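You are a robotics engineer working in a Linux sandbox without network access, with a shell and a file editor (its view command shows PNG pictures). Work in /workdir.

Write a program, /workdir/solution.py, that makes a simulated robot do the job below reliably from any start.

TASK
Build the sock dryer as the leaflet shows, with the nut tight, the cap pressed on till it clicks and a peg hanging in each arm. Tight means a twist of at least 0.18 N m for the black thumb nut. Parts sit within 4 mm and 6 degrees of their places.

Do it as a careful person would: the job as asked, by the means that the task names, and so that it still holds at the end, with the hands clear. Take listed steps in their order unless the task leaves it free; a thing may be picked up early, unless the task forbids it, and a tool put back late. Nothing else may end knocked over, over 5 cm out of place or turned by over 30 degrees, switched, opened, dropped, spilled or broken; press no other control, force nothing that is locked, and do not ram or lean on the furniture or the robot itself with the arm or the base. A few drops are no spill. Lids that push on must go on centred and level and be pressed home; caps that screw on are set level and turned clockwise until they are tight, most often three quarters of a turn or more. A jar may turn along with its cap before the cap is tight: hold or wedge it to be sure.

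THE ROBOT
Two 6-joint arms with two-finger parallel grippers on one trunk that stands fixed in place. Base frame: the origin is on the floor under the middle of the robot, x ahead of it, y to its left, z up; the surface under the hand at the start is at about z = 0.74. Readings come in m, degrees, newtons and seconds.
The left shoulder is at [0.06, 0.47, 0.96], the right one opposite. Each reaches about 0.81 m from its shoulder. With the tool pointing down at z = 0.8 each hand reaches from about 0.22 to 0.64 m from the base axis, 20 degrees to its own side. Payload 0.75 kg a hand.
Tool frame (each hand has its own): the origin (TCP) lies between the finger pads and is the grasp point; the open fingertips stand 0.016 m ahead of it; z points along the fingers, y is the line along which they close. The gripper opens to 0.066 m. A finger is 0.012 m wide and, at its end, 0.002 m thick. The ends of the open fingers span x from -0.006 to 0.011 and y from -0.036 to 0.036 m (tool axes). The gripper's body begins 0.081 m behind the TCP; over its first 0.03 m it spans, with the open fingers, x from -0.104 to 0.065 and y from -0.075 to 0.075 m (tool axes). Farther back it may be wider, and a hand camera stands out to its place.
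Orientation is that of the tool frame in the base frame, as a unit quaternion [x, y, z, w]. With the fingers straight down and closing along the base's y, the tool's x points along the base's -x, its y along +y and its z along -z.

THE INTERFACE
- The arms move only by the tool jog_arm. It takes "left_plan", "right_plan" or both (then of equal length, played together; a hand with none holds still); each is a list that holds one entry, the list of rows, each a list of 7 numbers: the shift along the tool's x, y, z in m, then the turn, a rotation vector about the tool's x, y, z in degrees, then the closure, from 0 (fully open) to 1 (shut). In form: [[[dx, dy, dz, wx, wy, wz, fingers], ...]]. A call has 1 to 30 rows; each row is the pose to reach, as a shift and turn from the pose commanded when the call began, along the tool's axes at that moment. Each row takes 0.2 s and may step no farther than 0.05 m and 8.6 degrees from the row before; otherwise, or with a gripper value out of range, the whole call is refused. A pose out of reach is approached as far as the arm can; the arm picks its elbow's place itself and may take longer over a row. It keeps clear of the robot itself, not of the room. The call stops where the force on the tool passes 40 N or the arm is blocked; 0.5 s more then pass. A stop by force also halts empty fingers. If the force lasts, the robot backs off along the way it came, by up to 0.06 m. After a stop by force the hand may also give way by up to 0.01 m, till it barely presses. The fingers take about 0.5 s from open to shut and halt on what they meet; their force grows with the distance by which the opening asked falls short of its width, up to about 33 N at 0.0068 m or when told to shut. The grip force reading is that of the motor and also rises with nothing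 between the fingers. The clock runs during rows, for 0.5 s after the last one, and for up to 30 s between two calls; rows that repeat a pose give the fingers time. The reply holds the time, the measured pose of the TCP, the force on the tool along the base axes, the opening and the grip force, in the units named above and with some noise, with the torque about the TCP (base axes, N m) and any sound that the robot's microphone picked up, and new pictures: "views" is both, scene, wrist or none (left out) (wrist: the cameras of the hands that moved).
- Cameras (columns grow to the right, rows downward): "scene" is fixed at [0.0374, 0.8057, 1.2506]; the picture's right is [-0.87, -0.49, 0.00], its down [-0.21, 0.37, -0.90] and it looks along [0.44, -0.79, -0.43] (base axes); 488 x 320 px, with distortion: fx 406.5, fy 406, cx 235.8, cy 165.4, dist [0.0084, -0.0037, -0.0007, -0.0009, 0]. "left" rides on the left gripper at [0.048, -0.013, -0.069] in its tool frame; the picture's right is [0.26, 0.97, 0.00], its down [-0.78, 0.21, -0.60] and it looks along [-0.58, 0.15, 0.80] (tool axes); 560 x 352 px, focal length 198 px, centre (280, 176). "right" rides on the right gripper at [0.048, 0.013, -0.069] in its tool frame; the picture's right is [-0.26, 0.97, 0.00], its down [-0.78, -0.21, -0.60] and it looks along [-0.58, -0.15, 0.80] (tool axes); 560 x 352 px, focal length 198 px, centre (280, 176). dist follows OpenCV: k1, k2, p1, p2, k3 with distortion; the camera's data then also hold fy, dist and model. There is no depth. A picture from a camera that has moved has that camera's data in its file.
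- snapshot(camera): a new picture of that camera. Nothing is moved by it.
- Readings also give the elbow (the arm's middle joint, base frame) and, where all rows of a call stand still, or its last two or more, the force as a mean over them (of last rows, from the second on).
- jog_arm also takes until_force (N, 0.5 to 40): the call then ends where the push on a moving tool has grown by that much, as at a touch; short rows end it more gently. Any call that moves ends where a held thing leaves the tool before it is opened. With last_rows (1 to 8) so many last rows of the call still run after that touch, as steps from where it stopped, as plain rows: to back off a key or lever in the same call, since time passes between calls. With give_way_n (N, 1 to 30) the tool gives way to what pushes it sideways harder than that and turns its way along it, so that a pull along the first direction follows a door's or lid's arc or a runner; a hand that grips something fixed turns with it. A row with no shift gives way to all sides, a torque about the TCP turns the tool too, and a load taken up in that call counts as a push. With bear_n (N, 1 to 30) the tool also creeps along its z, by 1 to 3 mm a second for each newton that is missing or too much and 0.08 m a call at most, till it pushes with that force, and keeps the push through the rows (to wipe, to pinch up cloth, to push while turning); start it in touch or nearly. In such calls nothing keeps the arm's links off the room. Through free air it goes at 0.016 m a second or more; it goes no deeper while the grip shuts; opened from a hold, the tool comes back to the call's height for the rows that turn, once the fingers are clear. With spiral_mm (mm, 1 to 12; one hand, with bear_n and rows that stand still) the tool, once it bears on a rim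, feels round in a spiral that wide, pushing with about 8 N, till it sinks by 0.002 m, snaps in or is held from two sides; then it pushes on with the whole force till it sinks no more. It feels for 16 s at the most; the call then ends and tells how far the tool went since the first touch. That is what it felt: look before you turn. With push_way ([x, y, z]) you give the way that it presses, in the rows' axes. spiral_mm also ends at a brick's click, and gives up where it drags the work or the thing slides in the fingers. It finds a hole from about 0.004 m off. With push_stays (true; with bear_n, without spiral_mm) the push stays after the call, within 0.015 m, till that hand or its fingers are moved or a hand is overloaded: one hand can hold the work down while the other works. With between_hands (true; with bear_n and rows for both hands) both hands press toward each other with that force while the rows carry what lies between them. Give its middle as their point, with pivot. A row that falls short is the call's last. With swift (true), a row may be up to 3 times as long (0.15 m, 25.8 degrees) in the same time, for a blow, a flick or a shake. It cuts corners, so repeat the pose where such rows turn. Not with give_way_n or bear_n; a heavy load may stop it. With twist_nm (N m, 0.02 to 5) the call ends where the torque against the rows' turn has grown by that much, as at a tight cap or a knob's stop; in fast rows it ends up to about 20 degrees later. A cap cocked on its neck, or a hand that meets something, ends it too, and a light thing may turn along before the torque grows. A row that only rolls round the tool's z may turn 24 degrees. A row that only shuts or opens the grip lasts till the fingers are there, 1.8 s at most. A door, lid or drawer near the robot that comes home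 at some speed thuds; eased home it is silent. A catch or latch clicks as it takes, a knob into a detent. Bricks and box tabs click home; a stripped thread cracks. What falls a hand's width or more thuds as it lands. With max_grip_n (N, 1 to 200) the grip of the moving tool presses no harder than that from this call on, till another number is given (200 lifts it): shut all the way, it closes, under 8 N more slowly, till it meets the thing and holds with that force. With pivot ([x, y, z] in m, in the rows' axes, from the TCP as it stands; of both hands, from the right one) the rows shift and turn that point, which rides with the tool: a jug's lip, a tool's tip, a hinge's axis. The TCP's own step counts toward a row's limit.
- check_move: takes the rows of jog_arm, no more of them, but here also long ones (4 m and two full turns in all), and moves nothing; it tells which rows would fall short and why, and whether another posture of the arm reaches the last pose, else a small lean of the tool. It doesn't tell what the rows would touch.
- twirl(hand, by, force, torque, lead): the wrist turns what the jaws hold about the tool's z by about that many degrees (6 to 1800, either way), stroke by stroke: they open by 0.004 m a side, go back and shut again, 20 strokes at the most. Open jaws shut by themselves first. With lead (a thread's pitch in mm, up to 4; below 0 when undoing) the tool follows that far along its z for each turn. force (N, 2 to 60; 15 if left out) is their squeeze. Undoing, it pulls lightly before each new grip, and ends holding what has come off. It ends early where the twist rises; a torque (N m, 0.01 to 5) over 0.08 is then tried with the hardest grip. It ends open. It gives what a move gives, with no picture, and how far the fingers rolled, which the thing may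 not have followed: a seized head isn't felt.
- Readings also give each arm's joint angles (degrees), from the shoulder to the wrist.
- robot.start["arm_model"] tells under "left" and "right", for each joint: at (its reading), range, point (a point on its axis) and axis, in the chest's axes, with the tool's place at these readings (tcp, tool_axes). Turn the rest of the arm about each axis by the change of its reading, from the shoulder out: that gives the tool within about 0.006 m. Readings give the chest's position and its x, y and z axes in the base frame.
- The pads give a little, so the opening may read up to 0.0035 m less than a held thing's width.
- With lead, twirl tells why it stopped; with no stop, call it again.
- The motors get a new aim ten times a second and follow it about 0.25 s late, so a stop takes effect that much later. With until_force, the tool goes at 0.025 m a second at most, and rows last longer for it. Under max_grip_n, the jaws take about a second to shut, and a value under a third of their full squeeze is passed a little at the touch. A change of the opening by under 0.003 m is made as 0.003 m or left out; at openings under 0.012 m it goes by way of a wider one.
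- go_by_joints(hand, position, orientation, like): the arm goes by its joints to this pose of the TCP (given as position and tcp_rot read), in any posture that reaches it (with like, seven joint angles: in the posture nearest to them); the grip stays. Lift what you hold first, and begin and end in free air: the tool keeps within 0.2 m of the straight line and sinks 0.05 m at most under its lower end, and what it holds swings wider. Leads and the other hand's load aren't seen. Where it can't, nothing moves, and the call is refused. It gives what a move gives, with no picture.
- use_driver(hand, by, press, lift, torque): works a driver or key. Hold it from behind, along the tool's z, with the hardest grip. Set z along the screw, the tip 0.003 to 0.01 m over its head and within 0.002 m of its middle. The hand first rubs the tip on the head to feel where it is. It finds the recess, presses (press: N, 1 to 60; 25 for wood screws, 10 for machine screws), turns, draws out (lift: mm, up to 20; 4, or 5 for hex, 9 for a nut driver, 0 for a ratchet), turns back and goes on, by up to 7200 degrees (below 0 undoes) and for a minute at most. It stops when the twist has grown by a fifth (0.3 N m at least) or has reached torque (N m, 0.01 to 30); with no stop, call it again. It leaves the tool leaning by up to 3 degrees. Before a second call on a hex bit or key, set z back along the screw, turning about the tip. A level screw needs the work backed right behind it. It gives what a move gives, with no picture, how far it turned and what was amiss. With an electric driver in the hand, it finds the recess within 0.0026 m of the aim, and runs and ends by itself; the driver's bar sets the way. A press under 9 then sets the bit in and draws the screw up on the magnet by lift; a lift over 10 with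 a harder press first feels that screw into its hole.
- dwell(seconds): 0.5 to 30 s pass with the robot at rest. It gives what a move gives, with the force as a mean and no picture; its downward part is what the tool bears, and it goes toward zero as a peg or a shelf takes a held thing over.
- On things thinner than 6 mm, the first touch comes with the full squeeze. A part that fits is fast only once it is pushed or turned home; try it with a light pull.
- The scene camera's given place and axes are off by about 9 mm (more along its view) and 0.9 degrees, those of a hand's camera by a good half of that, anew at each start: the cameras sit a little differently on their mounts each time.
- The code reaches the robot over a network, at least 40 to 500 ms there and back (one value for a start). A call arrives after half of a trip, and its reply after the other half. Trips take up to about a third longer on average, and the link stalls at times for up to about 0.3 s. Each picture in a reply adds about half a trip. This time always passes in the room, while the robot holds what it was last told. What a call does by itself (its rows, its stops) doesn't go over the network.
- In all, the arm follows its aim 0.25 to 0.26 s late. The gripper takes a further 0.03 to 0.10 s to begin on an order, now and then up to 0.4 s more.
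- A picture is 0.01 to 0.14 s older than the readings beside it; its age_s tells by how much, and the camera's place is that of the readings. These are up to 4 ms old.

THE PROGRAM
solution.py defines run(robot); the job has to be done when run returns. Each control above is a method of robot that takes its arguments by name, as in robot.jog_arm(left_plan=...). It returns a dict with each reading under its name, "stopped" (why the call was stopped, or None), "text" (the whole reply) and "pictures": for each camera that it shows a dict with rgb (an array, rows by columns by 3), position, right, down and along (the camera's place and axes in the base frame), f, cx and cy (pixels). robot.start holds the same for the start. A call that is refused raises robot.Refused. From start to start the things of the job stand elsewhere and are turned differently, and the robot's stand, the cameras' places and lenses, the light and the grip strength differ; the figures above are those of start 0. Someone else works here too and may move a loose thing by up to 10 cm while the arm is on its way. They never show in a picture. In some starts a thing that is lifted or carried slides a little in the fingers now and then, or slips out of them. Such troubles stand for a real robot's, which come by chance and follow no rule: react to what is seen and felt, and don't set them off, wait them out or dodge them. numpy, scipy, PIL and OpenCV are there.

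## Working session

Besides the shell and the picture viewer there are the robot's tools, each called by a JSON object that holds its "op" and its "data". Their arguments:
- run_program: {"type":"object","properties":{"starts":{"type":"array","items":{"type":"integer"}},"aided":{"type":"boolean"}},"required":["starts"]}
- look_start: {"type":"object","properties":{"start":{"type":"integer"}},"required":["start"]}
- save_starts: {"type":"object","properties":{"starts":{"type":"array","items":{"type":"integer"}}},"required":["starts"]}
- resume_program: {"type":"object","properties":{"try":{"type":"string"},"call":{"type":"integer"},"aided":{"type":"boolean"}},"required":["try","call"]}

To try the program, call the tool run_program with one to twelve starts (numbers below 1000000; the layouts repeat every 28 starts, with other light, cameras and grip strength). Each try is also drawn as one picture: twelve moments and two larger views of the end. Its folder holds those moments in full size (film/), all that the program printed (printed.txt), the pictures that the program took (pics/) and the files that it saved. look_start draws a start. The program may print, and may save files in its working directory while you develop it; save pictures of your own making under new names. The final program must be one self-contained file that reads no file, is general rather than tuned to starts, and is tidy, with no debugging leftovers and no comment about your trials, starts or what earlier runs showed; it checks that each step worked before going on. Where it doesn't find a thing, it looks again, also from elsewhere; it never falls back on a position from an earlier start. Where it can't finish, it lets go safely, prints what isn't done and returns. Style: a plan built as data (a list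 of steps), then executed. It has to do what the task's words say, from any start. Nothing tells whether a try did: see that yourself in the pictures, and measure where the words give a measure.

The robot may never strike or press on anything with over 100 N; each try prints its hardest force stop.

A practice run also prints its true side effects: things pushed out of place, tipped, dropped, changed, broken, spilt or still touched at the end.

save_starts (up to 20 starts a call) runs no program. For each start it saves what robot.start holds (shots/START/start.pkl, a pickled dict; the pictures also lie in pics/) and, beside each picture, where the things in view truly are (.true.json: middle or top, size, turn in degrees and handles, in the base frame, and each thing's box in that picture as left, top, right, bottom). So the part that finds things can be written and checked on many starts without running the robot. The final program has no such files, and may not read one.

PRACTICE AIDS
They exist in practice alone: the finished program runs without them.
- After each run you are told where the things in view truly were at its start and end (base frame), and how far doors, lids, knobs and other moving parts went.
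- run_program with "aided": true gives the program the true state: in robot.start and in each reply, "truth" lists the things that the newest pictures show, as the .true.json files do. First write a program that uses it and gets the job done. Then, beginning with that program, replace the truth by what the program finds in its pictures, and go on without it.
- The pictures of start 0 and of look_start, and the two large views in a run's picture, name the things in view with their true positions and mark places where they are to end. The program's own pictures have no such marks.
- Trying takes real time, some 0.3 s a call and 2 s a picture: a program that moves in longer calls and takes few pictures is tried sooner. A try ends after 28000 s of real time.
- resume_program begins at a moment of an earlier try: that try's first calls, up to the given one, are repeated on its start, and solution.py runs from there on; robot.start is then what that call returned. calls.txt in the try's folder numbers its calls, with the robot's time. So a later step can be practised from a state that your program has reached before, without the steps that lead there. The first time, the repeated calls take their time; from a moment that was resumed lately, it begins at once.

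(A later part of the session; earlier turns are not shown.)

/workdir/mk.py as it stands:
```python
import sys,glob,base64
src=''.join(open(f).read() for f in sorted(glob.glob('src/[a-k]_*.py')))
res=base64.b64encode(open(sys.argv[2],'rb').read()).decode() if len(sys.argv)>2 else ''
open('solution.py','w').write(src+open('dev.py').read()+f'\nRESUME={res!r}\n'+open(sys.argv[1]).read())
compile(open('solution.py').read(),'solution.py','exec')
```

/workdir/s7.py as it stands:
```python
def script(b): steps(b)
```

```bash
cd /workdir; cat src/i_build.py src/j_plan.py
```

```text
# ---------------------------------------------------------------- handling parts

HOVER = 0.015
SLIPPING = [1, 0.3, 0.6, 0.3, 1, 0.3]
TIGHT, NUT_SEAT, NUT_GRIP = 0.24, 0.9495, 0.0035


def nose(kind):
    """The point of a part that enters first."""
    return np.array([TENON * (kind == 'arm'), 0, SHAPES[kind].corners[:, 2].min()])


def offset(part, goal):
    """Where a part's nose is from that of a goal pose, and by how much the part leans."""
    return (part.T - goal.T)[:3] @ [*nose(part.kind), 1], np.arccos(min(abs(part.T[:3, 2] @ goal.T[:3, 2]), 1))


def tool_over(arm, goal, height):
    """The tool pose that holds the part at a height over its goal."""
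    return at(z=height) @ goal.T @ inv(arm.held.local)


class Builder(Workplace):
    """Picks parts up, passes them on and puts them in their seats."""

    def lose(self, part, reason):
        self.loose = [thing for thing in self.loose if thing is not part]
        self.placed = {name: thing for name, thing in self.placed.items() if thing is not part}
        self.vanished = part.ride(None)
        raise Setback(f'the {part.kind} {reason}')

    def close_in(self, arm, part, aim, grasp, width, gap):
        """Moves in on a part and grips it. Tells whether it is held."""
        arm.way_out = arm.T
        arm.fingers(gap)
        arm.settle(backed(aim, 0.025), 0.002, 2)
        arm.settle(aim, 0.0012, 4)
        return arm.take(part, aim, grasp, width)

    def pick(self, part, arm, q, aim, grasp, width, gap):
        self.park(arm.other)
        self.travel_near(arm, q, backed(arm.tool(q)))
        self.open_up(arm)
        expected = part.T
        self.sight(self.snap(arm), part, resting_play(part))
        if part.rating < 0.52:
            self.lose(part, 'is not where it was')
        if not near(expected, part.T, 0.012, 12):
            return
        if not self.close_in(arm, part, part.T @ aim, grasp, width, gap):
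            self.lose(part, 'is not between the fingers')
        self.loose.remove(part)
        arm.way_out = at(z=PICK_LIFT) @ arm.T
        arm.glide(arm.way_out)

    def inspect(self, holder, earlier=()):
        """Measures how the part sits in the hand, with both cameras and any earlier pictures. Tells whether it was seen well."""
        part, play = holder.held, gripped_play(holder)
        self.sight([*self.snap(holder, holder.other), *earlier], part, play, strays(play * SLIPPING, TWINS.get(part.kind, ())))
        return part.rating > 0.58

    def side_view(self, holder, spot, across=(), obstacles=()):
        """A picture by the other hand along the line between the holder's pads, which shows best how the part has slid; or none."""
        x, y, z = holder.T[:3, :3].T
        with suppress(Blocked):
            if self.view(holder.other, spot, 0.12, 25 + 35 * abs(y[2]), [x, z, *across], obstacles):
                return self.snap(holder.other)
        return []

    def watch(self, holder, spot, sweep, vary=False):
        """Inspects the held part from two sides; the other hand stays where it sees a spot, clear of a sweep."""
        whim = [unit(RANDOM.normal(size=3))] * vary
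        earlier = self.side_view(holder, spot, whim, sweep)
        self.view(holder.other, spot, 0.11, 25, [unit(picture.place - spot) for picture in earlier] + whim, sweep)
        return self.inspect(holder, earlier)

    def hand_over(self, giver, grasp, width):
        taker, part = giver.other, giver.held
        offer, take = meeting(self.space(), giver, grasp, width) or (None, None)
        self.park(taker)
        self.travel(giver, offer)
        expected, earlier = part.local, self.side_view(giver, part.place)
        self.travel_near(taker, take, taker.tool(take) @ at(z=-0.05))
        self.open_up(taker)
        if not self.inspect(giver, earlier):
            self.set_down(giver)
        if not near(expected, part.local, 0.006, 10):
            return
        if not self.close_in(taker, part, part.T @ grasp, grasp, width, opening(width)):
            raise Setback(f'the {taker.side} hand missed the {part.kind}')
        giver.held, taker.way_out, giver.way_out = None, None, giver.T @ at(z=-0.05)
        giver.fingers(opening(giver.grip))
        giver.glide(giver.way_out)
        self.open_up(giver)
        self.inspect(taker)

    def set_down(self, arm):
        """Lays the held part on the board, to be found and picked up afresh."""
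        self.park(arm.other)
        q = spare_place(self.space(arm), arm)
        self.travel(arm, None if q is None else arm.line(q, [at(z=0.05) @ arm.tool(q)])[-1])
        arm.way_out = arm.T
        arm.follow(arm.line(arm.q, [arm.tool(q)]))
        self.lose(arm.release(opening(arm.grip)), 'needs a new grip')

    def fetch(self, step, seat):
        """Gets a part into a hand that can put it in its seat. Gives that arm, its posture there and the part's pose."""
        for _ in range(8):
            chooser = Chooser(self.space(), self.arms, step.kind, seat.T, step.depth + HOVER)
            arm = next((arm for arm in self.arms if arm.held), None)
            if not arm:
                parts = [part for part in self.loose if part.kind == step.kind]
                pick = chooser.from_table(self.space(), parts) or chooser.from_table(self.space(), parts, daring=True) \
                    or chooser.from_table(self.space(brushed=set(self.things()) - set(parts)), parts, daring=True)
                if not pick:
                    self.loose = [part for part in self.loose if part.kind != step.kind]
                    raise Setback(f'no {step.kind} can be taken')
                self.pick(*pick)
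            elif not (move := chooser.from_hand(arm)):
                self.set_down(arm)
            elif move[0]:
                self.hand_over(arm, *move[1])
            else:
                return arm, *move[1]
        raise Setback(f'the {step.kind} does not come to hand')

    def line_up(self, arm, goal, depth, watch):
        """Holds the part just over the mouth of its seat, with the other hand watching."""
        expected, misses, afresh = arm.held.local, 0, True
        for _ in range(6):
            afresh = not (watch(misses > 0) if afresh else self.inspect(arm))
            misses += afresh
            if misses == 3:
                arm.glide(arm.way_out)
                self.set_down(arm)
            if not afresh:
                if not near(expected, arm.held.local, 0.006, 8):
                    raise Setback(f'the {arm.held.kind} has shifted in the hand')
                shift, lean = offset(arm.held, goal)
                arm.settle(tool_over(arm, goal, depth + 0.004), 0.0006, 4)
                if norm((shift - [0, 0, depth + 0.004]) * [1, 1, 0.5]) < 0.002 and lean < 3 * DEG:
                    break

    def rub(self, arm, goal, aside, deeper):
        """Sweeps the part's nose over the mouth under a light push, the way that the arm is soft, on lines to either side."""
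        middle = tool_over(arm, goal, offset(arm.held, goal)[0][2] - deeper)
        outward = unit((goal.place - arm.shoulder[:3, 3]) * [1, 1, 0])
        point = (middle @ arm.held.local @ [*nose(arm.held.kind), 1])[:3]
        arm.glide(*[at(*out * aside * outward + across * 0.006 * np.cross(outward, [0, 0, 1])) @ about(point, turn(2, 40 * aside * out * across)) @ middle
                    for out, across in ((1, 0), (1, 1), (1, -1), (-1, -1), (-1, 1), (-1, 0))], step=0.003)

    def lower(self, arm, goal, depth, stop):
        """Lowers the part to a height over its goal; where it catches, feels round for the way in. Tells whether it got there."""
        part, stalls, height = arm.held, 0, offset(arm.held, goal)[0][2]
        while height > stop + (0.003 if stalls else 0.001) and stalls < 5:
            if stalls > 1:
                entered = part.kind != 'peg' and height < depth - 0.005
                self.rub(arm, goal, 0.0008 * stalls - 0.0012, 0.005 + 0.004 * (stalls - 1) * entered)
            else:
                guided = goal.place[2] + height + nose(part.kind)[2] < HEXAGON_TOP - 0.008 and depth - height > 0.008
                arm.glide(tool_over(arm, goal, max(height - (0.015 if guided else 0.007 if stalls else 0.005), stop - 0.003)), step=0.004)
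            shift, _ = offset(part, goal)
            sank, height = shift[2] < height - 0.001, shift[2]
            if stalls > 1 and sank:
                part.local = inv(arm.T) @ at(*-shift[:2]) @ part.T
            stalls = 0 if sank else stalls + 1
        arm.follow([arm.q])
        return stalls < 5

    def relax(self, arm):
        arm.push([arm.T], PAD, [np.zeros(3)])

    def press(self, arm):
        """Pushes the held part down, harder and harder, till it clicks."""
        tool, point = arm.T, carry(arm.held.local, nose(arm.held.kind)[None])[0]
        for force in (7, 10, 13, 16, 19, 22):
            if arm.heard_click() or not arm.push([tool] * 3, point, [(0, 0, -force)] * 3):
                break
        self.relax(arm)
        if not arm.heard_click():
            raise Setback(f'the {arm.held.kind} does not click')

    def accept(self, step, part, goal):
        """Counts a part as placed if it was seen in its seat, and heard to click where it has to."""
        shift, lean = (part.T - goal.T) @ SLACK[part.kind][0][:, 3], offset(part, goal)[1]
        if self.arms[0].heard_click() if step.snap else part.rating > 0.5 and norm(shift) < 0.0035 and lean < 10 * DEG:
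            part.ride(goal.base)
            part.home = goal.local
            if step.kind != 'peg':
                part.local = part.home = step.seat
            self.placed[step.name] = part
        return step.name in self.placed

    def look_at_seat(self, step, seat):
        """Looks for a part that has left the hand in its seat, or caught above it."""
        pictures = []
        for arm in self.arms:
            self.park(arm.other)
            if self.view(arm, seat.place + [0, 0, step.depth / 2], 0.14 + step.depth / 3, 40):
                pictures += self.snap(arm)
        heights, yaws = grid(np.arange(0, step.depth + 0.004, 0.005), [0, 45, 90, 135] if step.kind == 'peg' else [0])
        part = Thing(step.kind, seat.local, seat.base)
        self.sight(pictures, part, 2 * seated_play(part), at(z=heights) @ turn(2, yaws * DEG))
        if not self.accept(step, part, seat) and part.rating > 0.7:
            self.loose.append(part.ride(self.board))

    def install(self, step):
        """Puts a part in its seat."""
        seat = Body(step.seat, self.placed.get(step.base, self.stand))
        if self.vanished and norm((self.vanished.place - seat.place)[:2]) < 0.04:
            self.look_at_seat(step, seat)
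        if self.missing(step.kind) and not any(arm.held for arm in self.arms):
            self.look_for(step.kind)
        self.vanished = None
        if step.name in self.placed:
            return
        arm, q, goal = self.fetch(step, seat)
        stop = goal[2, 3] - seat.place[2]
        goal = Body(at(z=-stop) @ goal).ride(seat.base)
        self.park(arm.other)
        self.travel_near(arm, q, tool_over(arm, goal, step.depth + HOVER))
        arm.way_out, arm.sounds, arm.other.sounds = arm.T, '', ''
        sweep = [arm.points(p, OPEN) for p in arm.line(q, [backed(arm.tool(q)), arm.tool(q), at(z=step.depth) @ arm.tool(q)], 0.04)]
        mouth = (at(z=step.depth + 0.004) @ goal.T @ [*nose(step.kind), 1])[:3]
        for _ in range(3):
            self.line_up(arm, goal, step.depth, partial(self.watch, arm, mouth, sweep))
            down = self.lower(arm, goal, step.depth, stop + step.snap)
            if step.snap and arm.heard_click():
                break
            if down and (self.inspect(arm) or self.watch(arm, arm.held.place, sweep)) and offset(arm.held, goal)[0][2] < stop + step.snap + 0.004:
                break
            arm.glide(at(z=step.depth + 0.005 - offset(arm.held, goal)[0][2]) @ arm.T)
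        else:
            raise Setback(f'the {step.kind} does not go in')
        if step.snap:
            self.press(arm)
        arm.way_out = backed(arm.T)
        part = arm.release(opening(arm.grip, RELEASE_ROOM))
        arm.glide(arm.way_out)
        self.open_up(arm)
        part.base, part.local = goal.base, goal.local
        self.sight(self.snap(arm, arm.other), part, 2 * seated_play(part))
        if not self.accept(step, part, goal):
            self.lose(part, 'is not seen in its seat')

    def brace(self, arm, q):
        """Holds the stand down with the shut fingers."""
        if q is None:
            raise Setback(f'the {arm.side} hand cannot hold the stand')
        self.travel_near(arm, q, backed(arm.tool(q)))
        self.open_up(arm)
        on_stand = inv(self.stand.T) @ arm.tool(q)
        self.sight(self.snap(arm))
        arm.way_out = arm.T
        arm.fingers(0.001)
        arm.settle(self.stand.T @ on_stand, 0.0015)
        for sink in (0.004, 0.008):
            arm.glide(at(z=-sink) @ self.stand.T @ on_stand)
        arm.push([arm.T] * 3, PAD + [0, 0, 0.005], [(0, 0, -16)] * 3)

    def wind(self, arm, nut, path, twists):
        """Turns the gripped nut along a swing, in smaller steps once it resists, and notes the twists. Tells whether it is tight."""
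        done, rise = 0, 0
        while done < len(path) - 1:
            last = min(done + (1 if rise > 0.08 else 5), len(path) - 1)
            arm.go(path[last:done:-3][::-1])
            twists.append(arm.twist(nut.place))
            done, idle = last, np.clip(np.median(twists), 0.03, 0.12)
            rise = twists[-1] - idle
            if rise > TIGHT or len(twists) > 12 and min(twists[-12:]) - idle > TIGHT - 0.04:
                arm.call('dwell', seconds=0.5)
                if arm.twist(nut.place) > TIGHT - 0.01:
                    return True
        return False

    def tighten(self, step):
        """Turns the nut down in swings of the hand, while the other hand holds the stand."""
        nut, choices = self.placed[step.base], []
        space = self.space().without(nut)
        for arm in self.arms:
            cost, swing = swings(space, arm, (*nut.place[:2], NUT_SEAT + NUT_GRIP))
            if swing:
                other_cost, q = bracing(space.plus(*[arm.points(q, OPEN) for q in swing[0][::2]]), arm.other, self.stand.T)
                choices.append((cost + other_cost, arm, swing, q))
        if not choices:
            raise Setback('no hand can swing round the nut')
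        cost, arm, (path, headings, tilt, roll), q = min(choices, key=lambda choice: choice[0])
        self.park(arm)
        self.brace(arm.other, q)
        self.travel_near(arm, path[0], backed(arm.tool(path[0])))
        arm.way_out, twists = arm.T, []
        for stroke in range(int(10 * 360 / np.ptp(headings))):
            if stroke % 2 == 0:
                self.open_up(arm)
                self.sight(self.snap(arm), nut, spread(nut, at(*nut.place), (0.3, 0.3, 1.5), (0.5, 0.5, 1)))
                arm.fingers(0.044)
            path = arm.trace(tool_at(at(*nut.place) @ at(z=NUT_GRIP), np.arange(headings[0], headings[-1] - 1, -2.5), tilt, roll), path[0])
            if path is None:
                raise Setback('the hand cannot swing round the nut')
            arm.go(path[:np.argmin(norm(path - arm.q)) + 1:3][::-1])
            arm.fingers(0.02)
            tight = self.wind(arm, nut, path, twists)
            self.relax(arm)
            arm.fingers(0.044)
            if tight:
                break
        arm.way_out = backed(arm.T)
        self.recover()
        if not tight:
            raise Setback('the nut does not get tight')
        nut.local = nut.home = at(z=NUT_SEAT)

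    def recover(self):
        """Gets both hands out of any tight place, the empty ones first."""
        for arm in sorted(self.arms, key=lambda arm: bool(arm.held)):
            self.vanished, arm.lost = arm.lost or self.vanished, None
            way_out, arm.way_out = arm.way_out, None
            if not arm.held and arm.closure == 1:
                arm.fingers(arm.width + 0.012)
            if arm.held:
                arm.held.base = arm
            if way_out is not None:
                arm.glide(way_out)
                self.open_up(arm)


# ---------------------------------------------------------------- the job

# A seat is a pose on the part that an earlier step (base) has placed, or on the stand. The part slides into it by a depth,
# and the last bit (snap) only under a firm push.
Step = namedtuple('Step', 'name action kind base seat depth snap', defaults=(None, None, None, 0, 0))
ARM_ANGLES = (30, 330, 90, 270, 150, 210)


def on_mast(name, kind, height, yaw=0, snap=0):
    return Step(name, Builder.install, kind, None, at(z=height) @ turn(2, yaw * DEG), MAST_TOP - height - nose(kind)[2], snap)


PLAN = [
    Step('find the parts', lambda builder, step: builder.survey()),
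    on_mast('dish', 'dish', 0.790),
    on_mast('lower sleeve', 'sleeve', 0.832),
    on_mast('upper sleeve', 'sleeve', 0.874),
    on_mast('hub', 'hub', 0.9067, yaw=30),
    *[Step(f'arm {k + 1}', Builder.install, 'arm', 'hub', turn(2, (angle - 30) * DEG) @ at(SOCKET - TENON, 0, 0.0086), 0.0176)
      for k, angle in enumerate(ARM_ANGLES)],
    on_mast('disc', 'disc', 0.9362),
    on_mast('nut', 'nut', 0.957),
    Step('tighten the nut', Builder.tighten, 'nut', 'nut'),
    on_mast('cap', 'cap', 0.9725, snap=0.0015),
    *[Step(f'peg {k + 1}', Builder.install, 'peg', f'arm {k + 1}', at(RING, 0, -0.002), 0.048) for k in range(6)],
]


def attempt(builder, step, tries=12):
    """Carries out a step, beginning again after each setback. Tells whether it was done."""
    for setbacks in range(tries):
        for arm in builder.arms:
            arm.whim = RANDOM.normal(size=(2, 6)) * [[np.pi], [0.12 * min(setbacks, 4)]]
        try:
            builder.recover()
            step.action(builder, step)
            return True
        except Setback as setback:
            print(f'{step.name}: {setback}')
    return False


def clear_hands(builder, step):
    for arm in builder.arms:
        if arm.held:
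            builder.set_down(arm)
    for arm in builder.arms:
        builder.park(arm)


def run(robot):
    builder = Builder(robot)
    for index, step in enumerate(PLAN):
        if not attempt(builder, step):
            print('Not done:', ', '.join(step.name for step in PLAN[index:]))
            break
    else:
        print('The sock dryer is built.')
    if not attempt(builder, Step('clear the hands', clear_hands)):
        print('Not done: clear the hands')
```

```bash
cd /workdir; cat dev.py
```

```text
import fcntl, pickle, time, traceback, os, io, base64
np.set_printoptions(precision=3, suppress=True, linewidth=200)
LOG = None
CAP = [2900]
def say(*a):
    print(*a, file=LOG, flush=True) if LOG else print(*a)
class Rec:
    def __init__(s, robot, n0=0): s.r, s.start, s.Refused, s.log, s.n, s.t = robot, robot.start, robot.Refused, [], n0, 0
    def __getattr__(s, name):
        if name.startswith('__'): raise AttributeError(name)
        def f(**kw):
            r = getattr(s.r, name)(**kw); s.n += 1; s.t = r.get('time_s', s.t)
            s.log = [(s.n, name, kw, {k: ({c: {**p, 'rgb': cv2.imencode('.png', p['rgb'])[1]} for c, p in v.items()} if k == 'pictures' else v) for k, v in r.items()})]
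            with open('log.pk', 'ab') as f: pickle.dump(s.log[0], f)
            if s.n > CAP[0]: raise RuntimeError('too many calls')
            if r.get('stopped'): say('   STOP', s.n, name, r['stopped'])
            for k in r:
                if 'heard' in k or 'reach' in k: say('   NOTE', s.n, k, r[k])
            return r
        return f
def fmt(T): return np.round(six(T) / [.001, .001, .001, DEG, DEG, DEG], 1)
def overlay(p, things, free, sc=2):
    im = cv2.resize(np.clip(p.tones[..., ::-1], 0, 255).astype(np.uint8), None, fx=sc, fy=sc, interpolation=cv2.INTER_CUBIC)
    for t in things:
        for u in p.project(carry(t.T, p.outline(t, things)[:, :3]))[0]:
            cv2.circle(im, tuple(np.round((u + .5) * sc - .5).astype(int)), 1, (0, 0, 255) if t is free else (0, 255, 0), -1)
    return im
def wrap_method(cls, name):
    def deco(f):
        old = getattr(cls, name); setattr(cls, name, lambda self, *a, **k: f(old, self, *a, **k))
    return deco
@wrap_method(Workplace, 'sight')
def _(old, self, pictures, part=None, *a, **k):
    T, S, t = part and part.T, self.stand.T, time.time()
    with open(f's{self.robot.n:04d}.pkl', 'wb') as f: Pk(f).dump(((self, part, a, [p.n for p in pictures]), self.robot.n))
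    old(self, pictures, part, *a, **k)
    say('   sight', self.robot.n, f'{part.kind} {part.rating:.2f} {fmt(inv(T) @ part.T)}' if part else '', f'stand {self.stand.rating:.2f}', fmt(inv(self.layout) @ self.stand.T)[[0, 1, 5]], f'board {self.board.rating:.2f}', np.round(self.board.place[:2] * 1000, 1),
        *[f'{p.arm.side[0]} {1000 * apart(p.T, p.home)[0]:.1f}' for p in pictures], f'{time.time() - t:.1f}s')
    things = list(dict.fromkeys([*self.things(), *[part] * bool(part)]))
    cv2.imwrite(f'o{self.robot.n:04d}.jpg', np.hstack([overlay(p, things, part) for p in pictures[:3]]), [cv2.IMWRITE_JPEG_QUALITY, 75])
@wrap_method(Picture, '__init__')
def _(old, self, arm, data): old(self, arm, data); self.n = arm.robot.n
@wrap_method(Workplace, 'gather')
def _(old, self, pictures, kinds):
    with open(f'g{self.robot.n:04d}.pkl', 'wb') as f: Pk(f).dump(((self, list(kinds), [(p.n, p.T) for p in pictures]), self.robot.n))
    n = len(self.loose)
    with open(f'/tmp/gather{os.getpid() % 3}.lock', 'w') as lock:
        fcntl.flock(lock, fcntl.LOCK_EX); old(self, pictures, kinds)
    say('   gather', self.robot.n, len(pictures), *[f'{t.kind}:{t.rating:.2f}' + (f'@{np.round(t.place, 3)} up {t.T[2, 2]:.1f}' if len(kinds) == 1 else '') for t in self.loose[n:]], 'missing', [k for k in COUNTS if self.missing(k)])
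@wrap_method(Chooser, 'from_table')
def _(old, self, space, parts, **k):
    t = time.time(); c = old(self, space, parts, **k)
    if c: say(f'   pick {time.time() - t:.1f}s', c.arm.side, k, 'skew', round(apart(c.aim, c.grasp)[1] / DEG), 'w', c.width, round(c.opening, 3), 'part', np.round(c.part.place, 3), 'pad', np.round(carry(c.aim, PAD[None])[0], 3), 'z', np.round(c.arm.tool(c.q)[:3, 2], 2), 'q', np.round(c.q / DEG))
    return c
@wrap_method(Chooser, 'from_hand')
def _(old, self, arm):
    t = time.time(); c = old(self, arm)
    say(f'   from_hand {time.time() - t:.1f}s', arm.side, c and (c[0], (np.round(c[1][0] / DEG), np.round(c[1][1][2, 3], 3)) if not c[0] else (np.round(carry(c[1][0], PAD[None])[0], 3), c[1][1])))
    return c
@wrap_method(Arm, 'take')
def _(old, self, part, aim, grasp, width):
    m = fmt(inv(self.T) @ aim); r = old(self, part, aim, grasp, width); say('   take', self.robot.n, self.side, r, width, self.width, m); return r
@wrap_method(Builder, 'rub')
def _(old, self, arm, goal, radius, deeper):
    a = offset(arm.held, goal)[0]; old(self, arm, goal, radius, deeper); say('   rub', self.robot.n, round(radius * 1000, 1), np.round(1000 * a, 1), np.round(1000 * offset(arm.held, goal)[0], 1))
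@wrap_method(Builder, 'lower')
def _(old, self, arm, goal, *a):
    s = offset(arm.held, goal)[0]; r = old(self, arm, goal, *a); say('   lower', self.robot.n, r, np.round(1000 * s, 1), np.round(1000 * offset(arm.held, goal)[0], 1)); return r
@wrap_method(Builder, 'accept')
def _(old, self, step, part, goal):
    s, l = offset(part, goal); r = old(self, step, part, goal); say('   accept', r, np.round(1000 * s, 1), round(l / DEG, 1), round(part.rating, 2)); return r
@wrap_method(Workplace, 'find_again')
def _(old, self, body, pictures):
    T = body.T; old(self, body, pictures); say('   again', self.robot.n, body.kind, round(body.rating, 2), fmt(inv(T) @ body.T))
class Pk(pickle.Pickler):
    def persistent_id(s, o):
        if isinstance(o, Rec): return ('robot',)
        if isinstance(o, Shape): return ('shape', next(k for k, v in SHAPES.items() if v is o))
        if isinstance(o, type) and globals().get(o.__name__) is o and o.__name__ in ('Builder', 'Arm', 'Thing', 'Body'): return ('class', o.__name__)
def checkpoint(b, name):
    with open(f'ck_{name}.pkl', 'wb') as f: Pk(f).dump((b, b.robot.n))
    say('CK', name, 'call', b.robot.n, 't', round(b.robot.t), time.strftime('%H:%M:%S'))
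def restore(data, rec):
    u = pickle.Unpickler(io.BytesIO(data)); u.persistent_load = lambda i: rec if i[0] == 'robot' else SHAPES[i[1]] if i[0] == 'shape' else globals()[i[1]]
    b, rec.n = u.load()
    for a in b.arms: a.__dict__.setdefault('whim', np.zeros((2, 6))); a.__dict__.setdefault('anchored', True)
    return b
_print = print
def steps(b, first=0, last=99):
    for i, step in list(enumerate(PLAN))[first:last]:
        ok = attempt(b, step, 7)
        checkpoint(b, f'{i:02d}')
        if not ok:
            print('FAILED', i, step.name)
            break
    else: print('DONE', round(b.robot.t))
    attempt(b, Step('clear', clear_hands), 3)
def run(robot):
    global LOG, print
    LOG = open('trace.txt', 'w')
    def print(*a, **k):
        _print(*a, **k)
        if 'file' not in k: _print('>>', rec.n, *a, file=LOG, flush=True)
    rec = Rec(robot)
    with open('log.pk', 'wb') as f: pickle.dump(robot.start, f)
    try:
        b = restore(base64.b64decode(RESUME), rec) if RESUME else Builder(rec)
        if RESUME: [a.read(robot.start) for a in b.arms]
        script(b)
    except Exception:
        print(traceback.format_exc(-4)[-1200:])
@wrap_method(Arm, 'twist')
def _(old, self, point):
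    t = old(self, point); say('   wind', self.robot.n, round(t, 2), self.force, self.width, self.other.force); return t
```

```bash
cd /workdir; sed -i 's/CAP = \[2900\]/CAP = [3600]/' dev.py; python3 mk.py s7.py; rm -rf old/src_031; cp -r src old/src_031; df -h /workdir | tail -1; du -sh runs; ls runs | tail -12
```

```text
/dev/vda        252G  7.2G   74G   9% /
5.2G	runs
028_start7
029_start7
030_start1
030_start10
030_start12
030_start17
030_start22
030_start23
030_start3
030_start5
030_start6
030_start9
```

{"op": "run_program", "data": {"starts": [2,8,14,15,16,18,21,24,25,26], "aided": true}}

```text
start 2: the program ran to its end; ended at 2846 s after 1629 calls; force stops 0; side effects: none; picture: runs/031_start2/film.png
truly, at the start (base frame, m): peg dish middle [0.303, 0.344, 0.77], turned -128.0 degrees; mast sleeve middle [0.424, 0.193, 0.77], turned 121.0 degrees; mast sleeve middle [0.657, 0.164, 0.752], turned -98.0 degrees; dryer hub middle [0.506, -0.338, 0.761], turned 176.0 degrees; dryer arm middle [0.525, 0.365, 0.752], turned 82.0 degrees; hanging peg middle [0.561, -0.255, 0.789], turned -90.0 degrees; dryer arm middle [0.534, 0.279, 0.768], turned 0.0 degrees; hanging peg middle [0.561, -0.302, 0.789], turned -90.0 degrees; dryer arm middle [0.534, 0.233, 0.768], turned 0.0 degrees; hanging peg middle [0.561, -0.349, 0.789], turned -90.0 degrees; dryer arm middle [0.436, 0.328, 0.754], turned 96.0 degrees; hanging peg middle [0.561, -0.396, 0.789], turned -90.0 degrees; dryer arm middle [0.534, 0.141, 0.768], turned 0.0 degrees; hanging peg middle [0.561, -0.443, 0.789], turned -90.0 degrees; dryer arm middle [0.534, 0.095, 0.768], turned 0.0 degrees; hanging peg middle [0.561, -0.49, 0.789], turned -90.0 degrees
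truly, at the end (base frame, m): peg dish middle [0.484, -0.092, 0.79], turned 78.0 degrees; mast sleeve middle [0.484, -0.092, 0.832], turned 70.0 degrees; mast sleeve middle [0.484, -0.092, 0.874], turned -33.0 degrees; dryer hub middle [0.484, -0.091, 0.907], turned -101.0 degrees; dryer arm middle [0.551, -0.068, 0.917], turned 19.0 degrees; hanging peg middle [0.379, -0.125, 0.916], turned -20.0 degrees; dryer arm middle [0.499, -0.022, 0.917], turned 78.0 degrees; hanging peg middle [0.4, -0.016, 0.915], turned -59.0 degrees; dryer arm middle [0.47, -0.16, 0.917], turned -101.0 degrees; hanging peg middle [0.508, 0.019, 0.915], turned -143.0 degrees; dryer arm middle [0.538, -0.137, 0.917], turned -40.0 degrees; hanging peg middle [0.463, -0.2, 0.916], turned -62.0 degrees; dryer arm middle [0.432, -0.044, 0.917], turned 138.0 degrees; hanging peg middle [0.592, -0.055, 0.915], turned -124.0 degrees; dryer arm middle [0.418, -0.113, 0.917], turned -162.0 degrees; hanging peg middle [0.569, -0.165, 0.915], turned -142.0 degrees
arm 1: the arm has shifted in the hand
arm 5: the arm needs a new grip
DONE 2832

start 8: the program ran to its end; ended at 3307 s after 1857 calls; force stops 0; side effects: none; picture: runs/031_start8/film.png
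truly, at the start (base frame, m): peg dish middle [0.34, 0.186, 0.77], turned 92.0 degrees; mast sleeve middle [0.294, 0.286, 0.77], turned -39.0 degrees; mast sleeve middle [0.338, 0.093, 0.77], turned 129.0 degrees; dryer hub middle [0.459, -0.253, 0.761], turned -50.0 degrees; dryer arm middle [0.545, 0.371, 0.752], turned 51.0 degrees; hanging peg middle [0.561, -0.255, 0.789], turned -90.0 degrees; dryer arm middle [0.463, 0.354, 0.752], turned 91.0 degrees; hanging peg middle [0.561, -0.302, 0.789], turned -90.0 degrees; dryer arm middle [0.534, 0.233, 0.768], turned 0.0 degrees; hanging peg middle [0.561, -0.349, 0.789], turned -90.0 degrees; dryer arm middle [0.534, 0.187, 0.768], turned 0.0 degrees; hanging peg middle [0.561, -0.396, 0.789], turned -90.0 degrees; dryer arm middle [0.64, 0.089, 0.748], turned -90.0 degrees; hanging peg middle [0.561, -0.443, 0.789], turned -90.0 degrees; dryer arm middle [0.534, 0.095, 0.768], turned 0.0 degrees; hanging peg middle [0.561, -0.49, 0.789], turned -90.0 degrees
truly, at the end (base frame, m): peg dish middle [0.488, -0.08, 0.79], turned -4.0 degrees; mast sleeve middle [0.488, -0.08, 0.832], turned -142.0 degrees; mast sleeve middle [0.487, -0.079, 0.874], turned 107.0 degrees; dryer hub middle [0.487, -0.08, 0.907], turned 27.0 degrees; dryer arm middle [0.484, -0.15, 0.917], turned -92.0 degrees; hanging peg middle [0.394, -0.018, 0.915], turned -74.0 degrees; dryer arm middle [0.55, -0.049, 0.917], turned 26.0 degrees; hanging peg middle [0.494, 0.033, 0.915], turned -134.0 degrees; dryer arm middle [0.492, -0.009, 0.917], turned 87.0 degrees; hanging peg middle [0.387, -0.128, 0.916], turned -150.0 degrees; dryer arm middle [0.543, -0.121, 0.917], turned -38.0 degrees; hanging peg middle [0.587, -0.031, 0.915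], turned -114.0 degrees; dryer arm middle [0.424, -0.11, 0.917], turned -155.0 degrees; hanging peg middle [0.578, -0.147, 0.915], turned 1.0 degrees; dryer arm middle [0.429, -0.041, 0.917], turned 146.0 degrees; hanging peg middle [0.482, -0.191, 0.915], turned -149.0 degrees
cap: the cap needs a new grip
peg 2: the peg is not seen in its seat
peg 5: the peg has shifted in the hand
peg 6: no peg can be taken
peg 6: the peg has shifted in the hand
peg 6: the peg has shifted in the hand
DONE 3293

start 14: the program ran to its end; ended at 2844 s after 1604 calls; force stops 0; side effects: none; picture: runs/031_start14/film.png
truly, at the start (base frame, m): peg dish middle [0.306, 0.282, 0.77], turned 102.0 degrees; mast sleeve middle [0.405, 0.242, 0.77], turned -58.0 degrees; mast sleeve middle [0.441, 0.164, 0.77], turned 38.0 degrees; dryer hub middle [0.468, -0.277, 0.761], turned -129.0 degrees; dryer arm middle [0.475, 0.367, 0.752], turned -14.0 degrees; hanging peg middle [0.561, -0.255, 0.789], turned -90.0 degrees; dryer arm middle [0.534, 0.279, 0.768], turned 0.0 degrees; hanging peg middle [0.561, -0.302, 0.789], turned -90.0 degrees; dryer arm middle [0.534, 0.233, 0.768], turned 0.0 degrees; hanging peg middle [0.561, -0.349, 0.789], turned -90.0 degrees; dryer arm middle [0.534, 0.187, 0.768], turned 0.0 degrees; hanging peg middle [0.561, -0.396, 0.789], turned -90.0 degrees; dryer arm middle [0.643, 0.088, 0.748], turned -85.0 degrees; hanging peg middle [0.561, -0.443, 0.789], turned -90.0 degrees; dryer arm middle [0.546, 0.104, 0.768], turned 154.0 degrees; hanging peg middle [0.561, -0.49, 0.789], turned -90.0 degrees
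truly, at the end (base frame, m): peg dish middle [0.486, -0.08, 0.79], turned -91.0 degrees; mast sleeve middle [0.485, -0.08, 0.832], turned -43.0 degrees; mast sleeve middle [0.485, -0.08, 0.874], turned 47.0 degrees; dryer hub middle [0.486, -0.08, 0.907], turned -155.0 degrees; dryer arm middle [0.55, -0.05, 0.917], turned 25.0 degrees; hanging peg middle [0.393, -0.018, 0.915], turned -56.0 degrees; dryer arm middle [0.544, -0.12, 0.917], turned -34.0 degrees; hanging peg middle [0.587, -0.031, 0.915], turned -94.0 degrees; dryer arm middle [0.428, -0.04, 0.917], turned 146.0 degrees; hanging peg middle [0.385, -0.126, 0.916], turned -76.0 degrees; dryer arm middle [0.48, -0.149, 0.917], turned -95.0 degrees; hanging peg middle [0.578, -0.143, 0.915], turned -113.0 degrees; dryer arm middle [0.422, -0.109, 0.918], turned -155.0 degrees; hanging peg middle [0.476, -0.19, 0.916], turned -59.0 degrees; dryer arm middle [0.492, -0.01, 0.917], turned 85.0 degrees; hanging peg middle [0.496, 0.032, 0.915], turned -77.0 degrees
arm 3: the arm is not where it was
arm 4: the left arm was stopped
DONE 2827

start 15: the program ran to its end; ended at 4232 s after 2193 calls; force stops 0; side effects: none; picture: runs/031_start15/film.png
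truly, at the start (base frame, m): peg dish middle [0.304, 0.303, 0.77], turned -43.0 degrees; mast sleeve middle [0.431, 0.171, 0.77], turned -135.0 degrees; mast sleeve middle [0.332, 0.137, 0.77], turned -176.0 degrees; dryer hub middle [0.421, -0.269, 0.761], turned -171.0 degrees; dryer arm middle [0.498, 0.38, 0.749], turned -16.0 degrees; hanging peg middle [0.561, -0.255, 0.789], turned -90.0 degrees; dryer arm middle [0.534, 0.279, 0.768], turned 0.0 degrees; hanging peg middle [0.561, -0.302, 0.789], turned -90.0 degrees; dryer arm middle [0.534, 0.233, 0.768], turned 0.0 degrees; hanging peg middle [0.561, -0.349, 0.789], turned -90.0 degrees; dryer arm middle [0.534, 0.187, 0.768], turned 0.0 degrees; hanging peg middle [0.561, -0.396, 0.789], turned -90.0 degrees; dryer arm middle [0.657, 0.159, 0.748], turned -116.0 degrees; hanging peg middle [0.561, -0.443, 0.789], turned -90.0 degrees; dryer arm middle [0.534, 0.095, 0.768], turned 0.0 degrees; hanging peg middle [0.561, -0.49, 0.789], turned -90.0 degrees
truly, at the end (base frame, m): peg dish middle [0.486, -0.085, 0.79], turned 84.0 degrees; mast sleeve middle [0.485, -0.086, 0.832], turned 161.0 degrees; mast sleeve middle [0.485, -0.086, 0.874], turned 155.0 degrees; dryer hub middle [0.485, -0.085, 0.907], turned 86.0 degrees; dryer arm middle [0.547, -0.055, 0.917], turned 26.0 degrees; hanging peg middle [0.39, -0.024, 0.916], turned -95.0 degrees; dryer arm middle [0.479, -0.155, 0.917], turned -95.0 degrees; hanging peg middle [0.614, -0.11, 0.757], turned 116.0 degrees; dryer arm middle [0.544, -0.123, 0.917], turned -32.0 degrees; hanging peg middle [0.474, -0.197, 0.915], turned -47.0 degrees; dryer arm middle [0.49, -0.015, 0.917], turned 85.0 degrees; hanging peg middle [0.585, -0.036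, 0.916], turned -116.0 degrees; dryer arm middle [0.422, -0.115, 0.917], turned -154.0 degrees; hanging peg middle [0.579, -0.146, 0.915], turned -114.0 degrees; dryer arm middle [0.426, -0.046, 0.917], turned 147.0 degrees; hanging peg middle [0.494, 0.027, 0.915], turned -96.0 degrees
cap: the cap needs a new grip
peg 2: the peg has shifted in the hand
peg 2: the peg has shifted in the hand
peg 2: the right arm cannot reach that far
peg 2: the peg needs a new grip
peg 2: the peg is not seen in its seat
peg 6: no peg can be taken
peg 6: no peg can be taken
peg 6: no peg can be taken
peg 6: no peg can be taken
peg 6: no peg can be taken
peg 6: the peg is not where it was
peg 6: no peg can be taken
FAILED 20 peg 6

start 16: the program ran to its end; ended at 4335 s after 2181 calls; force stops 0; side effects: none; picture: runs/031_start16/film.png
truly, at the start (base frame, m): peg dish middle [0.386, 0.422, 0.768], turned 124.0 degrees; mast sleeve middle [0.557, 0.448, 0.752], turned -179.0 degrees; mast sleeve middle [0.359, 0.176, 0.77], turned -135.0 degrees; dryer hub middle [0.463, -0.196, 0.761], turned 100.0 degrees; dryer arm middle [0.534, 0.375, 0.768], turned 0.0 degrees; hanging peg middle [0.561, -0.205, 0.789], turned -90.0 degrees; dryer arm middle [0.397, 0.257, 0.757], turned 146.0 degrees; hanging peg middle [0.561, -0.252, 0.789], turned -90.0 degrees; dryer arm middle [0.534, 0.283, 0.768], turned 0.0 degrees; hanging peg middle [0.561, -0.299, 0.789], turned -90.0 degrees; dryer arm middle [0.534, 0.237, 0.768], turned 0.0 degrees; hanging peg middle [0.561, -0.346, 0.789], turned -90.0 degrees; dryer arm middle [0.534, 0.191, 0.768], turned 0.0 degrees; hanging peg middle [0.561, -0.393, 0.789], turned -90.0 degrees; dryer arm middle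 [0.534, 0.145, 0.768], turned 0.0 degrees; hanging peg middle [0.561, -0.44, 0.789], turned -90.0 degrees
truly, at the end (base frame, m): peg dish middle [0.488, -0.031, 0.79], turned -97.0 degrees; mast sleeve middle [0.487, -0.03, 0.874], turned 16.0 degrees; mast sleeve middle [0.487, -0.031, 0.832], turned -73.0 degrees; dryer hub middle [0.487, -0.03, 0.907], turned -152.0 degrees; dryer arm middle [0.491, 0.04, 0.917], turned 87.0 degrees; hanging peg middle [0.389, -0.083, 0.916], turned 65.0 degrees; dryer arm middle [0.55, 0.002, 0.917], turned 27.0 degrees; hanging peg middle [0.49, -0.143, 0.915], turned -88.0 degrees; dryer arm middle [0.489, -0.1, 0.917], turned -88.0 degrees; hanging peg middle [0.585, -0.087, 0.916], turned -173.0 degrees; dryer arm middle [0.428, 0.007, 0.917], turned 148.0 degrees; hanging peg middle [0.587, 0.02, 0.915], turned -92.0 degrees; dryer arm middle [0.547, -0.066, 0.917], turned -30.0 degrees; hanging peg middle [0.492, 0.081, 0.915], turned 103.0 degrees; dryer arm middle [0.426, -0.063, 0.917], turned -152.0 degrees; hanging peg middle [0.393, 0.03, 0.915], turned 87.0 degrees
nut: the nut does not go in
peg 1: the peg needs a new grip
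peg 1: the peg slipped out of the left hand
peg 1: the peg needs a new grip
peg 1: the left arm cannot reach that far
peg 1: the peg needs a new grip
peg 4: the peg has shifted in the hand
peg 4: the peg is not seen in its seat
peg 5: the peg needs a new grip
peg 5: the peg has shifted in the hand
peg 6: the peg is not where it was
peg 6: the peg has shifted in the hand
DONE 4320

start 18: the program ran to its end; ended at 3048 s after 1678 calls; force stops 0; side effects: none; picture: runs/031_start18/film.png
truly, at the start (base frame, m): peg dish middle [0.371, 0.28, 0.77], turned -90.0 degrees; mast sleeve middle [0.35, 0.2, 0.77], turned -154.0 degrees; mast sleeve middle [0.667, 0.099, 0.761], turned 34.0 degrees; dryer hub middle [0.38, -0.296, 0.761], turned 138.0 degrees; dryer arm middle [0.432, 0.373, 0.749], turned -164.0 degrees; hanging peg middle [0.561, -0.255, 0.789], turned -90.0 degrees; dryer arm middle [0.534, 0.279, 0.768], turned 0.0 degrees; dryer arm middle [0.534, 0.233, 0.768], turned 0.0 degrees; dryer arm middle [0.534, 0.187, 0.768], turned 0.0 degrees; hanging peg middle [0.561, -0.396, 0.789], turned -90.0 degrees; dryer arm middle [0.534, 0.141, 0.768], turned 0.0 degrees; hanging peg middle [0.561, -0.443, 0.789], turned -90.0 degrees; dryer arm middle [0.643, 0.254, 0.748], turned 94.0 degrees; hanging peg middle [0.561, -0.49, 0.789], turned -90.0 degrees; clamp disc middle [0.34, -0.386, 0.753], turned -152.0 degrees; black thumb nut middle [0.457, -0.347, 0.757], turned -100.0 degrees
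truly, at the end (base frame, m): peg dish middle [0.49, -0.082, 0.79], turned 143.0 degrees; mast sleeve middle [0.489, -0.08, 0.832], turned -143.0 degrees; mast sleeve middle [0.49, -0.081, 0.874], turned 26.0 degrees; dryer hub middle [0.49, -0.081, 0.907], turned -87.0 degrees; dryer arm middle [0.55, -0.043, 0.917], turned 33.0 degrees; hanging peg middle [0.389, -0.031, 0.916], turned -125.0 degrees; dryer arm middle [0.494, -0.151, 0.917], turned -87.0 degrees; hanging peg middle [0.591, -0.131, 0.915], turned -106.0 degrees; dryer arm middle [0.427, -0.05, 0.917], turned 154.0 degrees; hanging peg middle [0.396, -0.141, 0.916], turned -48.0 degrees; dryer arm middle [0.431, -0.119, 0.917], turned -147.0 degrees; hanging peg middle [0.584, -0.021, 0.915], turned 31.0 degrees; dryer arm middle [0.553, -0.112, 0.917], turned -26.0 degrees; hanging peg middle [0.495, -0.192, 0.916], turned 108.0 degrees; dryer arm middle [0.485, -0.011, 0.917], turned 95.0 degrees; hanging peg middle [0.481, 0.029, 0.915], turned -144.0 degrees
arm 2: the arm slipped out of the left hand
peg 6: the left arm was stopped
DONE 3035

start 21: the program ran to its end; ended at 2940 s after 1545 calls; force stops 0; side effects: none; picture: runs/031_start21/film.png
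truly, at the start (base frame, m): peg dish middle [0.371, 0.33, 0.77], turned -90.0 degrees; mast sleeve middle [0.404, 0.248, 0.77], turned -107.0 degrees; mast sleeve middle [0.37, 0.142, 0.77], turned -13.0 degrees; dryer hub middle [0.319, -0.297, 0.761], turned 105.0 degrees; dryer arm middle [0.412, 0.433, 0.749], turned -11.0 degrees; hanging peg middle [0.561, -0.205, 0.789], turned -90.0 degrees; dryer arm middle [0.534, 0.329, 0.768], turned 0.0 degrees; hanging peg middle [0.561, -0.252, 0.789], turned -90.0 degrees; dryer arm middle [0.534, 0.283, 0.768], turned 0.0 degrees; hanging peg middle [0.561, -0.299, 0.789], turned -90.0 degrees; dryer arm middle [0.494, 0.233, 0.768], turned 1.0 degrees; hanging peg middle [0.561, -0.346, 0.789], turned -90.0 degrees; dryer arm middle [0.66, 0.242, 0.748], turned -74.0 degrees; hanging peg middle [0.561, -0.393, 0.789], turned -90.0 degrees; dryer arm middle [0.534, 0.145, 0.768], turned 0.0 degrees; hanging peg middle [0.561, -0.44, 0.789], turned -90.0 degrees
truly, at the end (base frame, m): peg dish middle [0.485, -0.033, 0.79], turned 145.0 degrees; mast sleeve middle [0.485, -0.034, 0.832], turned -74.0 degrees; mast sleeve middle [0.486, -0.033, 0.874], turned -137.0 degrees; dryer hub middle [0.485, -0.033, 0.907], turned -34.0 degrees; dryer arm middle [0.549, -0.002, 0.917], turned 26.0 degrees; hanging peg middle [0.578, -0.095, 0.916], turned -113.0 degrees; dryer arm middle [0.481, -0.103, 0.917], turned -94.0 degrees; hanging peg middle [0.587, 0.017, 0.916], turned -14.0 degrees; dryer arm middle [0.428, 0.006, 0.917], turned 146.0 degrees; hanging peg middle [0.393, 0.028, 0.916], turned 28.0 degrees; dryer arm middle [0.491, 0.037, 0.917], turned 86.0 degrees; hanging peg middle [0.495, 0.079,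 0.915], turned -133.0 degrees; dryer arm middle [0.544, -0.073, 0.917], turned -34.0 degrees; hanging peg middle [0.385, -0.083, 0.915], turned 64.0 degrees; dryer arm middle [0.423, -0.064, 0.917], turned -154.0 degrees; hanging peg middle [0.478, -0.145, 0.915], turned -131.0 degrees
peg 1: the right arm was stopped
DONE 2921

start 24: the program ran to its end; ended at 2950 s after 1652 calls; force stops 0; side effects: none; picture: runs/031_start24/film.png
truly, at the start (base frame, m): peg dish middle [0.355, 0.381, 0.77], turned 84.0 degrees; mast sleeve middle [0.321, 0.275, 0.77], turned -90.0 degrees; mast sleeve middle [0.267, 0.496, 0.761], turned 20.0 degrees; dryer hub middle [0.449, -0.288, 0.761], turned -16.0 degrees; dryer arm middle [0.473, 0.459, 0.763], turned -40.0 degrees; hanging peg middle [0.511, -0.155, 0.789], turned -90.0 degrees; dryer arm middle [0.484, 0.379, 0.768], turned 0.0 degrees; hanging peg middle [0.511, -0.202, 0.789], turned -90.0 degrees; dryer arm middle [0.484, 0.333, 0.768], turned 0.0 degrees; dryer arm middle [0.484, 0.287, 0.768], turned 0.0 degrees; hanging peg middle [0.511, -0.296, 0.789], turned -90.0 degrees; dryer arm middle [0.484, 0.241, 0.768], turned 0.0 degrees; hanging peg middle [0.511, -0.343, 0.789], turned -90.0 degrees; dryer arm middle [0.484, 0.195, 0.768], turned 0.0 degrees; hanging peg middle [0.511, -0.39, 0.789], turned -90.0 degrees; clamp disc middle [0.349, -0.265, 0.753], turned -168.0 degrees
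truly, at the end (base frame, m): peg dish middle [0.436, 0.018, 0.79], turned -135.0 degrees; mast sleeve middle [0.436, 0.017, 0.832], turned 156.0 degrees; mast sleeve middle [0.436, 0.018, 0.874], turned -119.0 degrees; dryer hub middle [0.436, 0.018, 0.907], turned 85.0 degrees; dryer arm middle [0.494, -0.022, 0.917], turned -34.0 degrees; hanging peg middle [0.335, -0.028, 0.916], turned 145.0 degrees; dryer arm middle [0.442, 0.088, 0.917], turned 86.0 degrees; hanging peg middle [0.344, 0.081, 0.915], turned 179.0 degrees; dryer arm middle [0.373, -0.011, 0.917], turned -155.0 degrees; hanging peg middle [0.529, -0.045, 0.915], turned -56.0 degrees; dryer arm middle [0.43, -0.052, 0.917], turned -95.0 degrees; hanging peg middle [0.426, -0.094, 0.915], turned 104.0 degrees; dryer arm middle [0.5, 0.047, 0.917], turned 25.0 degrees; hanging peg middle [0.537, 0.064, 0.916], turned -15.0 degrees; dryer arm middle [0.379, 0.058, 0.917], turned 145.0 degrees; hanging peg middle [0.446, 0.129, 0.915], turned 4.0 degrees
arm 5: the arm is not where it was
arm 6: the arm has shifted in the hand
peg 1: the peg has shifted in the hand
DONE 2934

start 25: the program ran to its end; ended at 3828 s after 1719 calls; force stops 0; side effects: none; picture: runs/031_start25/film.png
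truly, at the start (base frame, m): peg dish middle [0.336, 0.331, 0.77], turned -13.0 degrees; mast sleeve middle [0.442, 0.247, 0.77], turned -34.0 degrees; mast sleeve middle [0.332, 0.103, 0.77], turned -93.0 degrees; dryer hub middle [0.422, -0.295, 0.761], turned 7.0 degrees; dryer arm middle [0.534, 0.325, 0.768], turned 0.0 degrees; hanging peg middle [0.561, -0.255, 0.789], turned -90.0 degrees; dryer arm middle [0.561, 0.264, 0.767], turned 28.0 degrees; hanging peg middle [0.561, -0.302, 0.789], turned -90.0 degrees; dryer arm middle [0.34, 0.178, 0.757], turned -149.0 degrees; hanging peg middle [0.561, -0.349, 0.789], turned -90.0 degrees; dryer arm middle [0.534, 0.187, 0.768], turned 0.0 degrees; hanging peg middle [0.561, -0.396, 0.789], turned -90.0 degrees; dryer arm middle [0.539, 0.407, 0.748], turned 26.0 degrees; hanging peg middle [0.561, -0.443, 0.789], turned -90.0 degrees; dryer arm middle [0.534, 0.095, 0.768], turned 0.0 degrees; hanging peg middle [0.561, -0.49, 0.789], turned -90.0 degrees
truly, at the end (base frame, m): peg dish middle [0.485, -0.083, 0.79], turned -127.0 degrees; mast sleeve middle [0.485, -0.083, 0.832], turned -92.0 degrees; dryer hub middle [0.484, -0.083, 0.907], turned 147.0 degrees; dryer arm middle [0.425, -0.045, 0.917], turned 147.0 degrees; hanging peg middle [0.558, -0.257, 0.789], turned -90.0 degrees; dryer arm middle [0.421, -0.114, 0.917], turned -153.0 degrees; hanging peg middle [0.558, -0.304, 0.789], turned -90.0 degrees; dryer arm middle [0.543, -0.121, 0.917], turned -33.0 degrees; hanging peg middle [0.557, -0.351, 0.789], turned -90.0 degrees; dryer arm middle [0.48, -0.153, 0.917], turned -93.0 degrees; hanging peg middle [0.557, -0.398, 0.789], turned -90.0 degrees; dryer arm middle [0.547, -0.051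, 0.918], turned 27.0 degrees; hanging peg middle [0.557, -0.445, 0.789], turned -90.0 degrees; dryer arm middle [0.487, -0.013, 0.917], turned 87.0 degrees; hanging peg middle [0.557, -0.492, 0.789], turned -90.0 degrees; clamp disc middle [0.483, -0.082, 0.937], turned -125.0 degrees
arm 1: the right arm was stopped
arm 1: the right arm was stopped
arm 2: the right arm was stopped
arm 2: the right arm was stopped
arm 3: the arm is not where it was
arm 3: the arm slipped out of the right hand
cap: the cap slipped out of the right hand
cap: no cap can be taken
cap: no cap can be taken
cap: no cap can be taken
cap: no cap can be taken
cap: no cap can be taken
cap: no cap can be taken
FAILED 14 cap

start 26: the program ran to its end; ended at 4223 s after 2404 calls; force stops 0; side effects: none; picture: runs/031_start26/film.png
truly, at the start (base frame, m): peg dish middle [0.4, 0.346, 0.77], turned -94.0 degrees; mast sleeve middle [0.48, 0.304, 0.77], turned -111.0 degrees; mast sleeve middle [0.432, 0.227, 0.77], turned -175.0 degrees; dryer hub middle [0.595, -0.144, 0.761], turned 43.0 degrees; dryer arm middle [0.633, 0.402, 0.768], turned -167.0 degrees; hanging peg middle [0.661, -0.155, 0.789], turned -90.0 degrees; dryer arm middle [0.548, 0.358, 0.757], turned 92.0 degrees; hanging peg middle [0.661, -0.202, 0.789], turned -90.0 degrees; dryer arm middle [0.634, 0.333, 0.768], turned 0.0 degrees; hanging peg middle [0.661, -0.249, 0.789], turned -90.0 degrees; dryer arm middle [0.634, 0.287, 0.768], turned 0.0 degrees; hanging peg middle [0.661, -0.296, 0.789], turned -90.0 degrees; dryer arm middle [0.54, 0.497, 0.748], turned 29.0 degrees; hanging peg middle [0.661, -0.343, 0.789], turned -90.0 degrees; dryer arm middle [0.737, 0.331, 0.749],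 turned 93.0 degrees; hanging peg middle [0.661, -0.39, 0.789], turned -90.0 degrees
truly, at the end (base frame, m): peg dish middle [0.583, 0.027, 0.79], turned -109.0 degrees; mast sleeve middle [0.583, 0.027, 0.874], turned -9.0 degrees; mast sleeve middle [0.583, 0.026, 0.832], turned 98.0 degrees; dryer hub middle [0.583, 0.027, 0.907], turned 87.0 degrees; dryer arm middle [0.645, 0.058, 0.917], turned 27.0 degrees; hanging peg middle [0.483, -0.023, 0.915], turned -74.0 degrees; dryer arm middle [0.585, 0.097, 0.917], turned 88.0 degrees; hanging peg middle [0.489, 0.086, 0.915], turned -94.0 degrees; dryer arm middle [0.578, -0.043, 0.917], turned -94.0 degrees; hanging peg middle [0.574, -0.084, 0.915], turned -56.0 degrees; dryer arm middle [0.523, 0.064, 0.917], turned 148.0 degrees; hanging peg middle [0.673, -0.04, 0.916], turned -29.0 degrees; dryer arm middle [0.639, -0.014, 0.917], turned -37.0 degrees; hanging peg middle [0.586, 0.139, 0.916], turned -13.0 degrees; dryer arm middle [0.52, -0.004, 0.917], turned -153.0 degrees; hanging peg middle [0.683, 0.077, 0.916], turned -52.0 degrees
upper sleeve: the sleeve is not between the fingers
arm 4: the arm has shifted in the hand
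arm 4: the arm has shifted in the hand
arm 4: the arm has shifted in the hand
arm 4: the arm needs a new grip
arm 6: the arm is not where it was
arm 6: the arm is not where it was
arm 6: the arm is not where it was
arm 6: the arm needs a new grip
cap: the left arm was stopped
peg 1: the peg needs a new grip
peg 1: the peg needs a new grip
peg 1: the peg needs a new grip
DONE 4207
```

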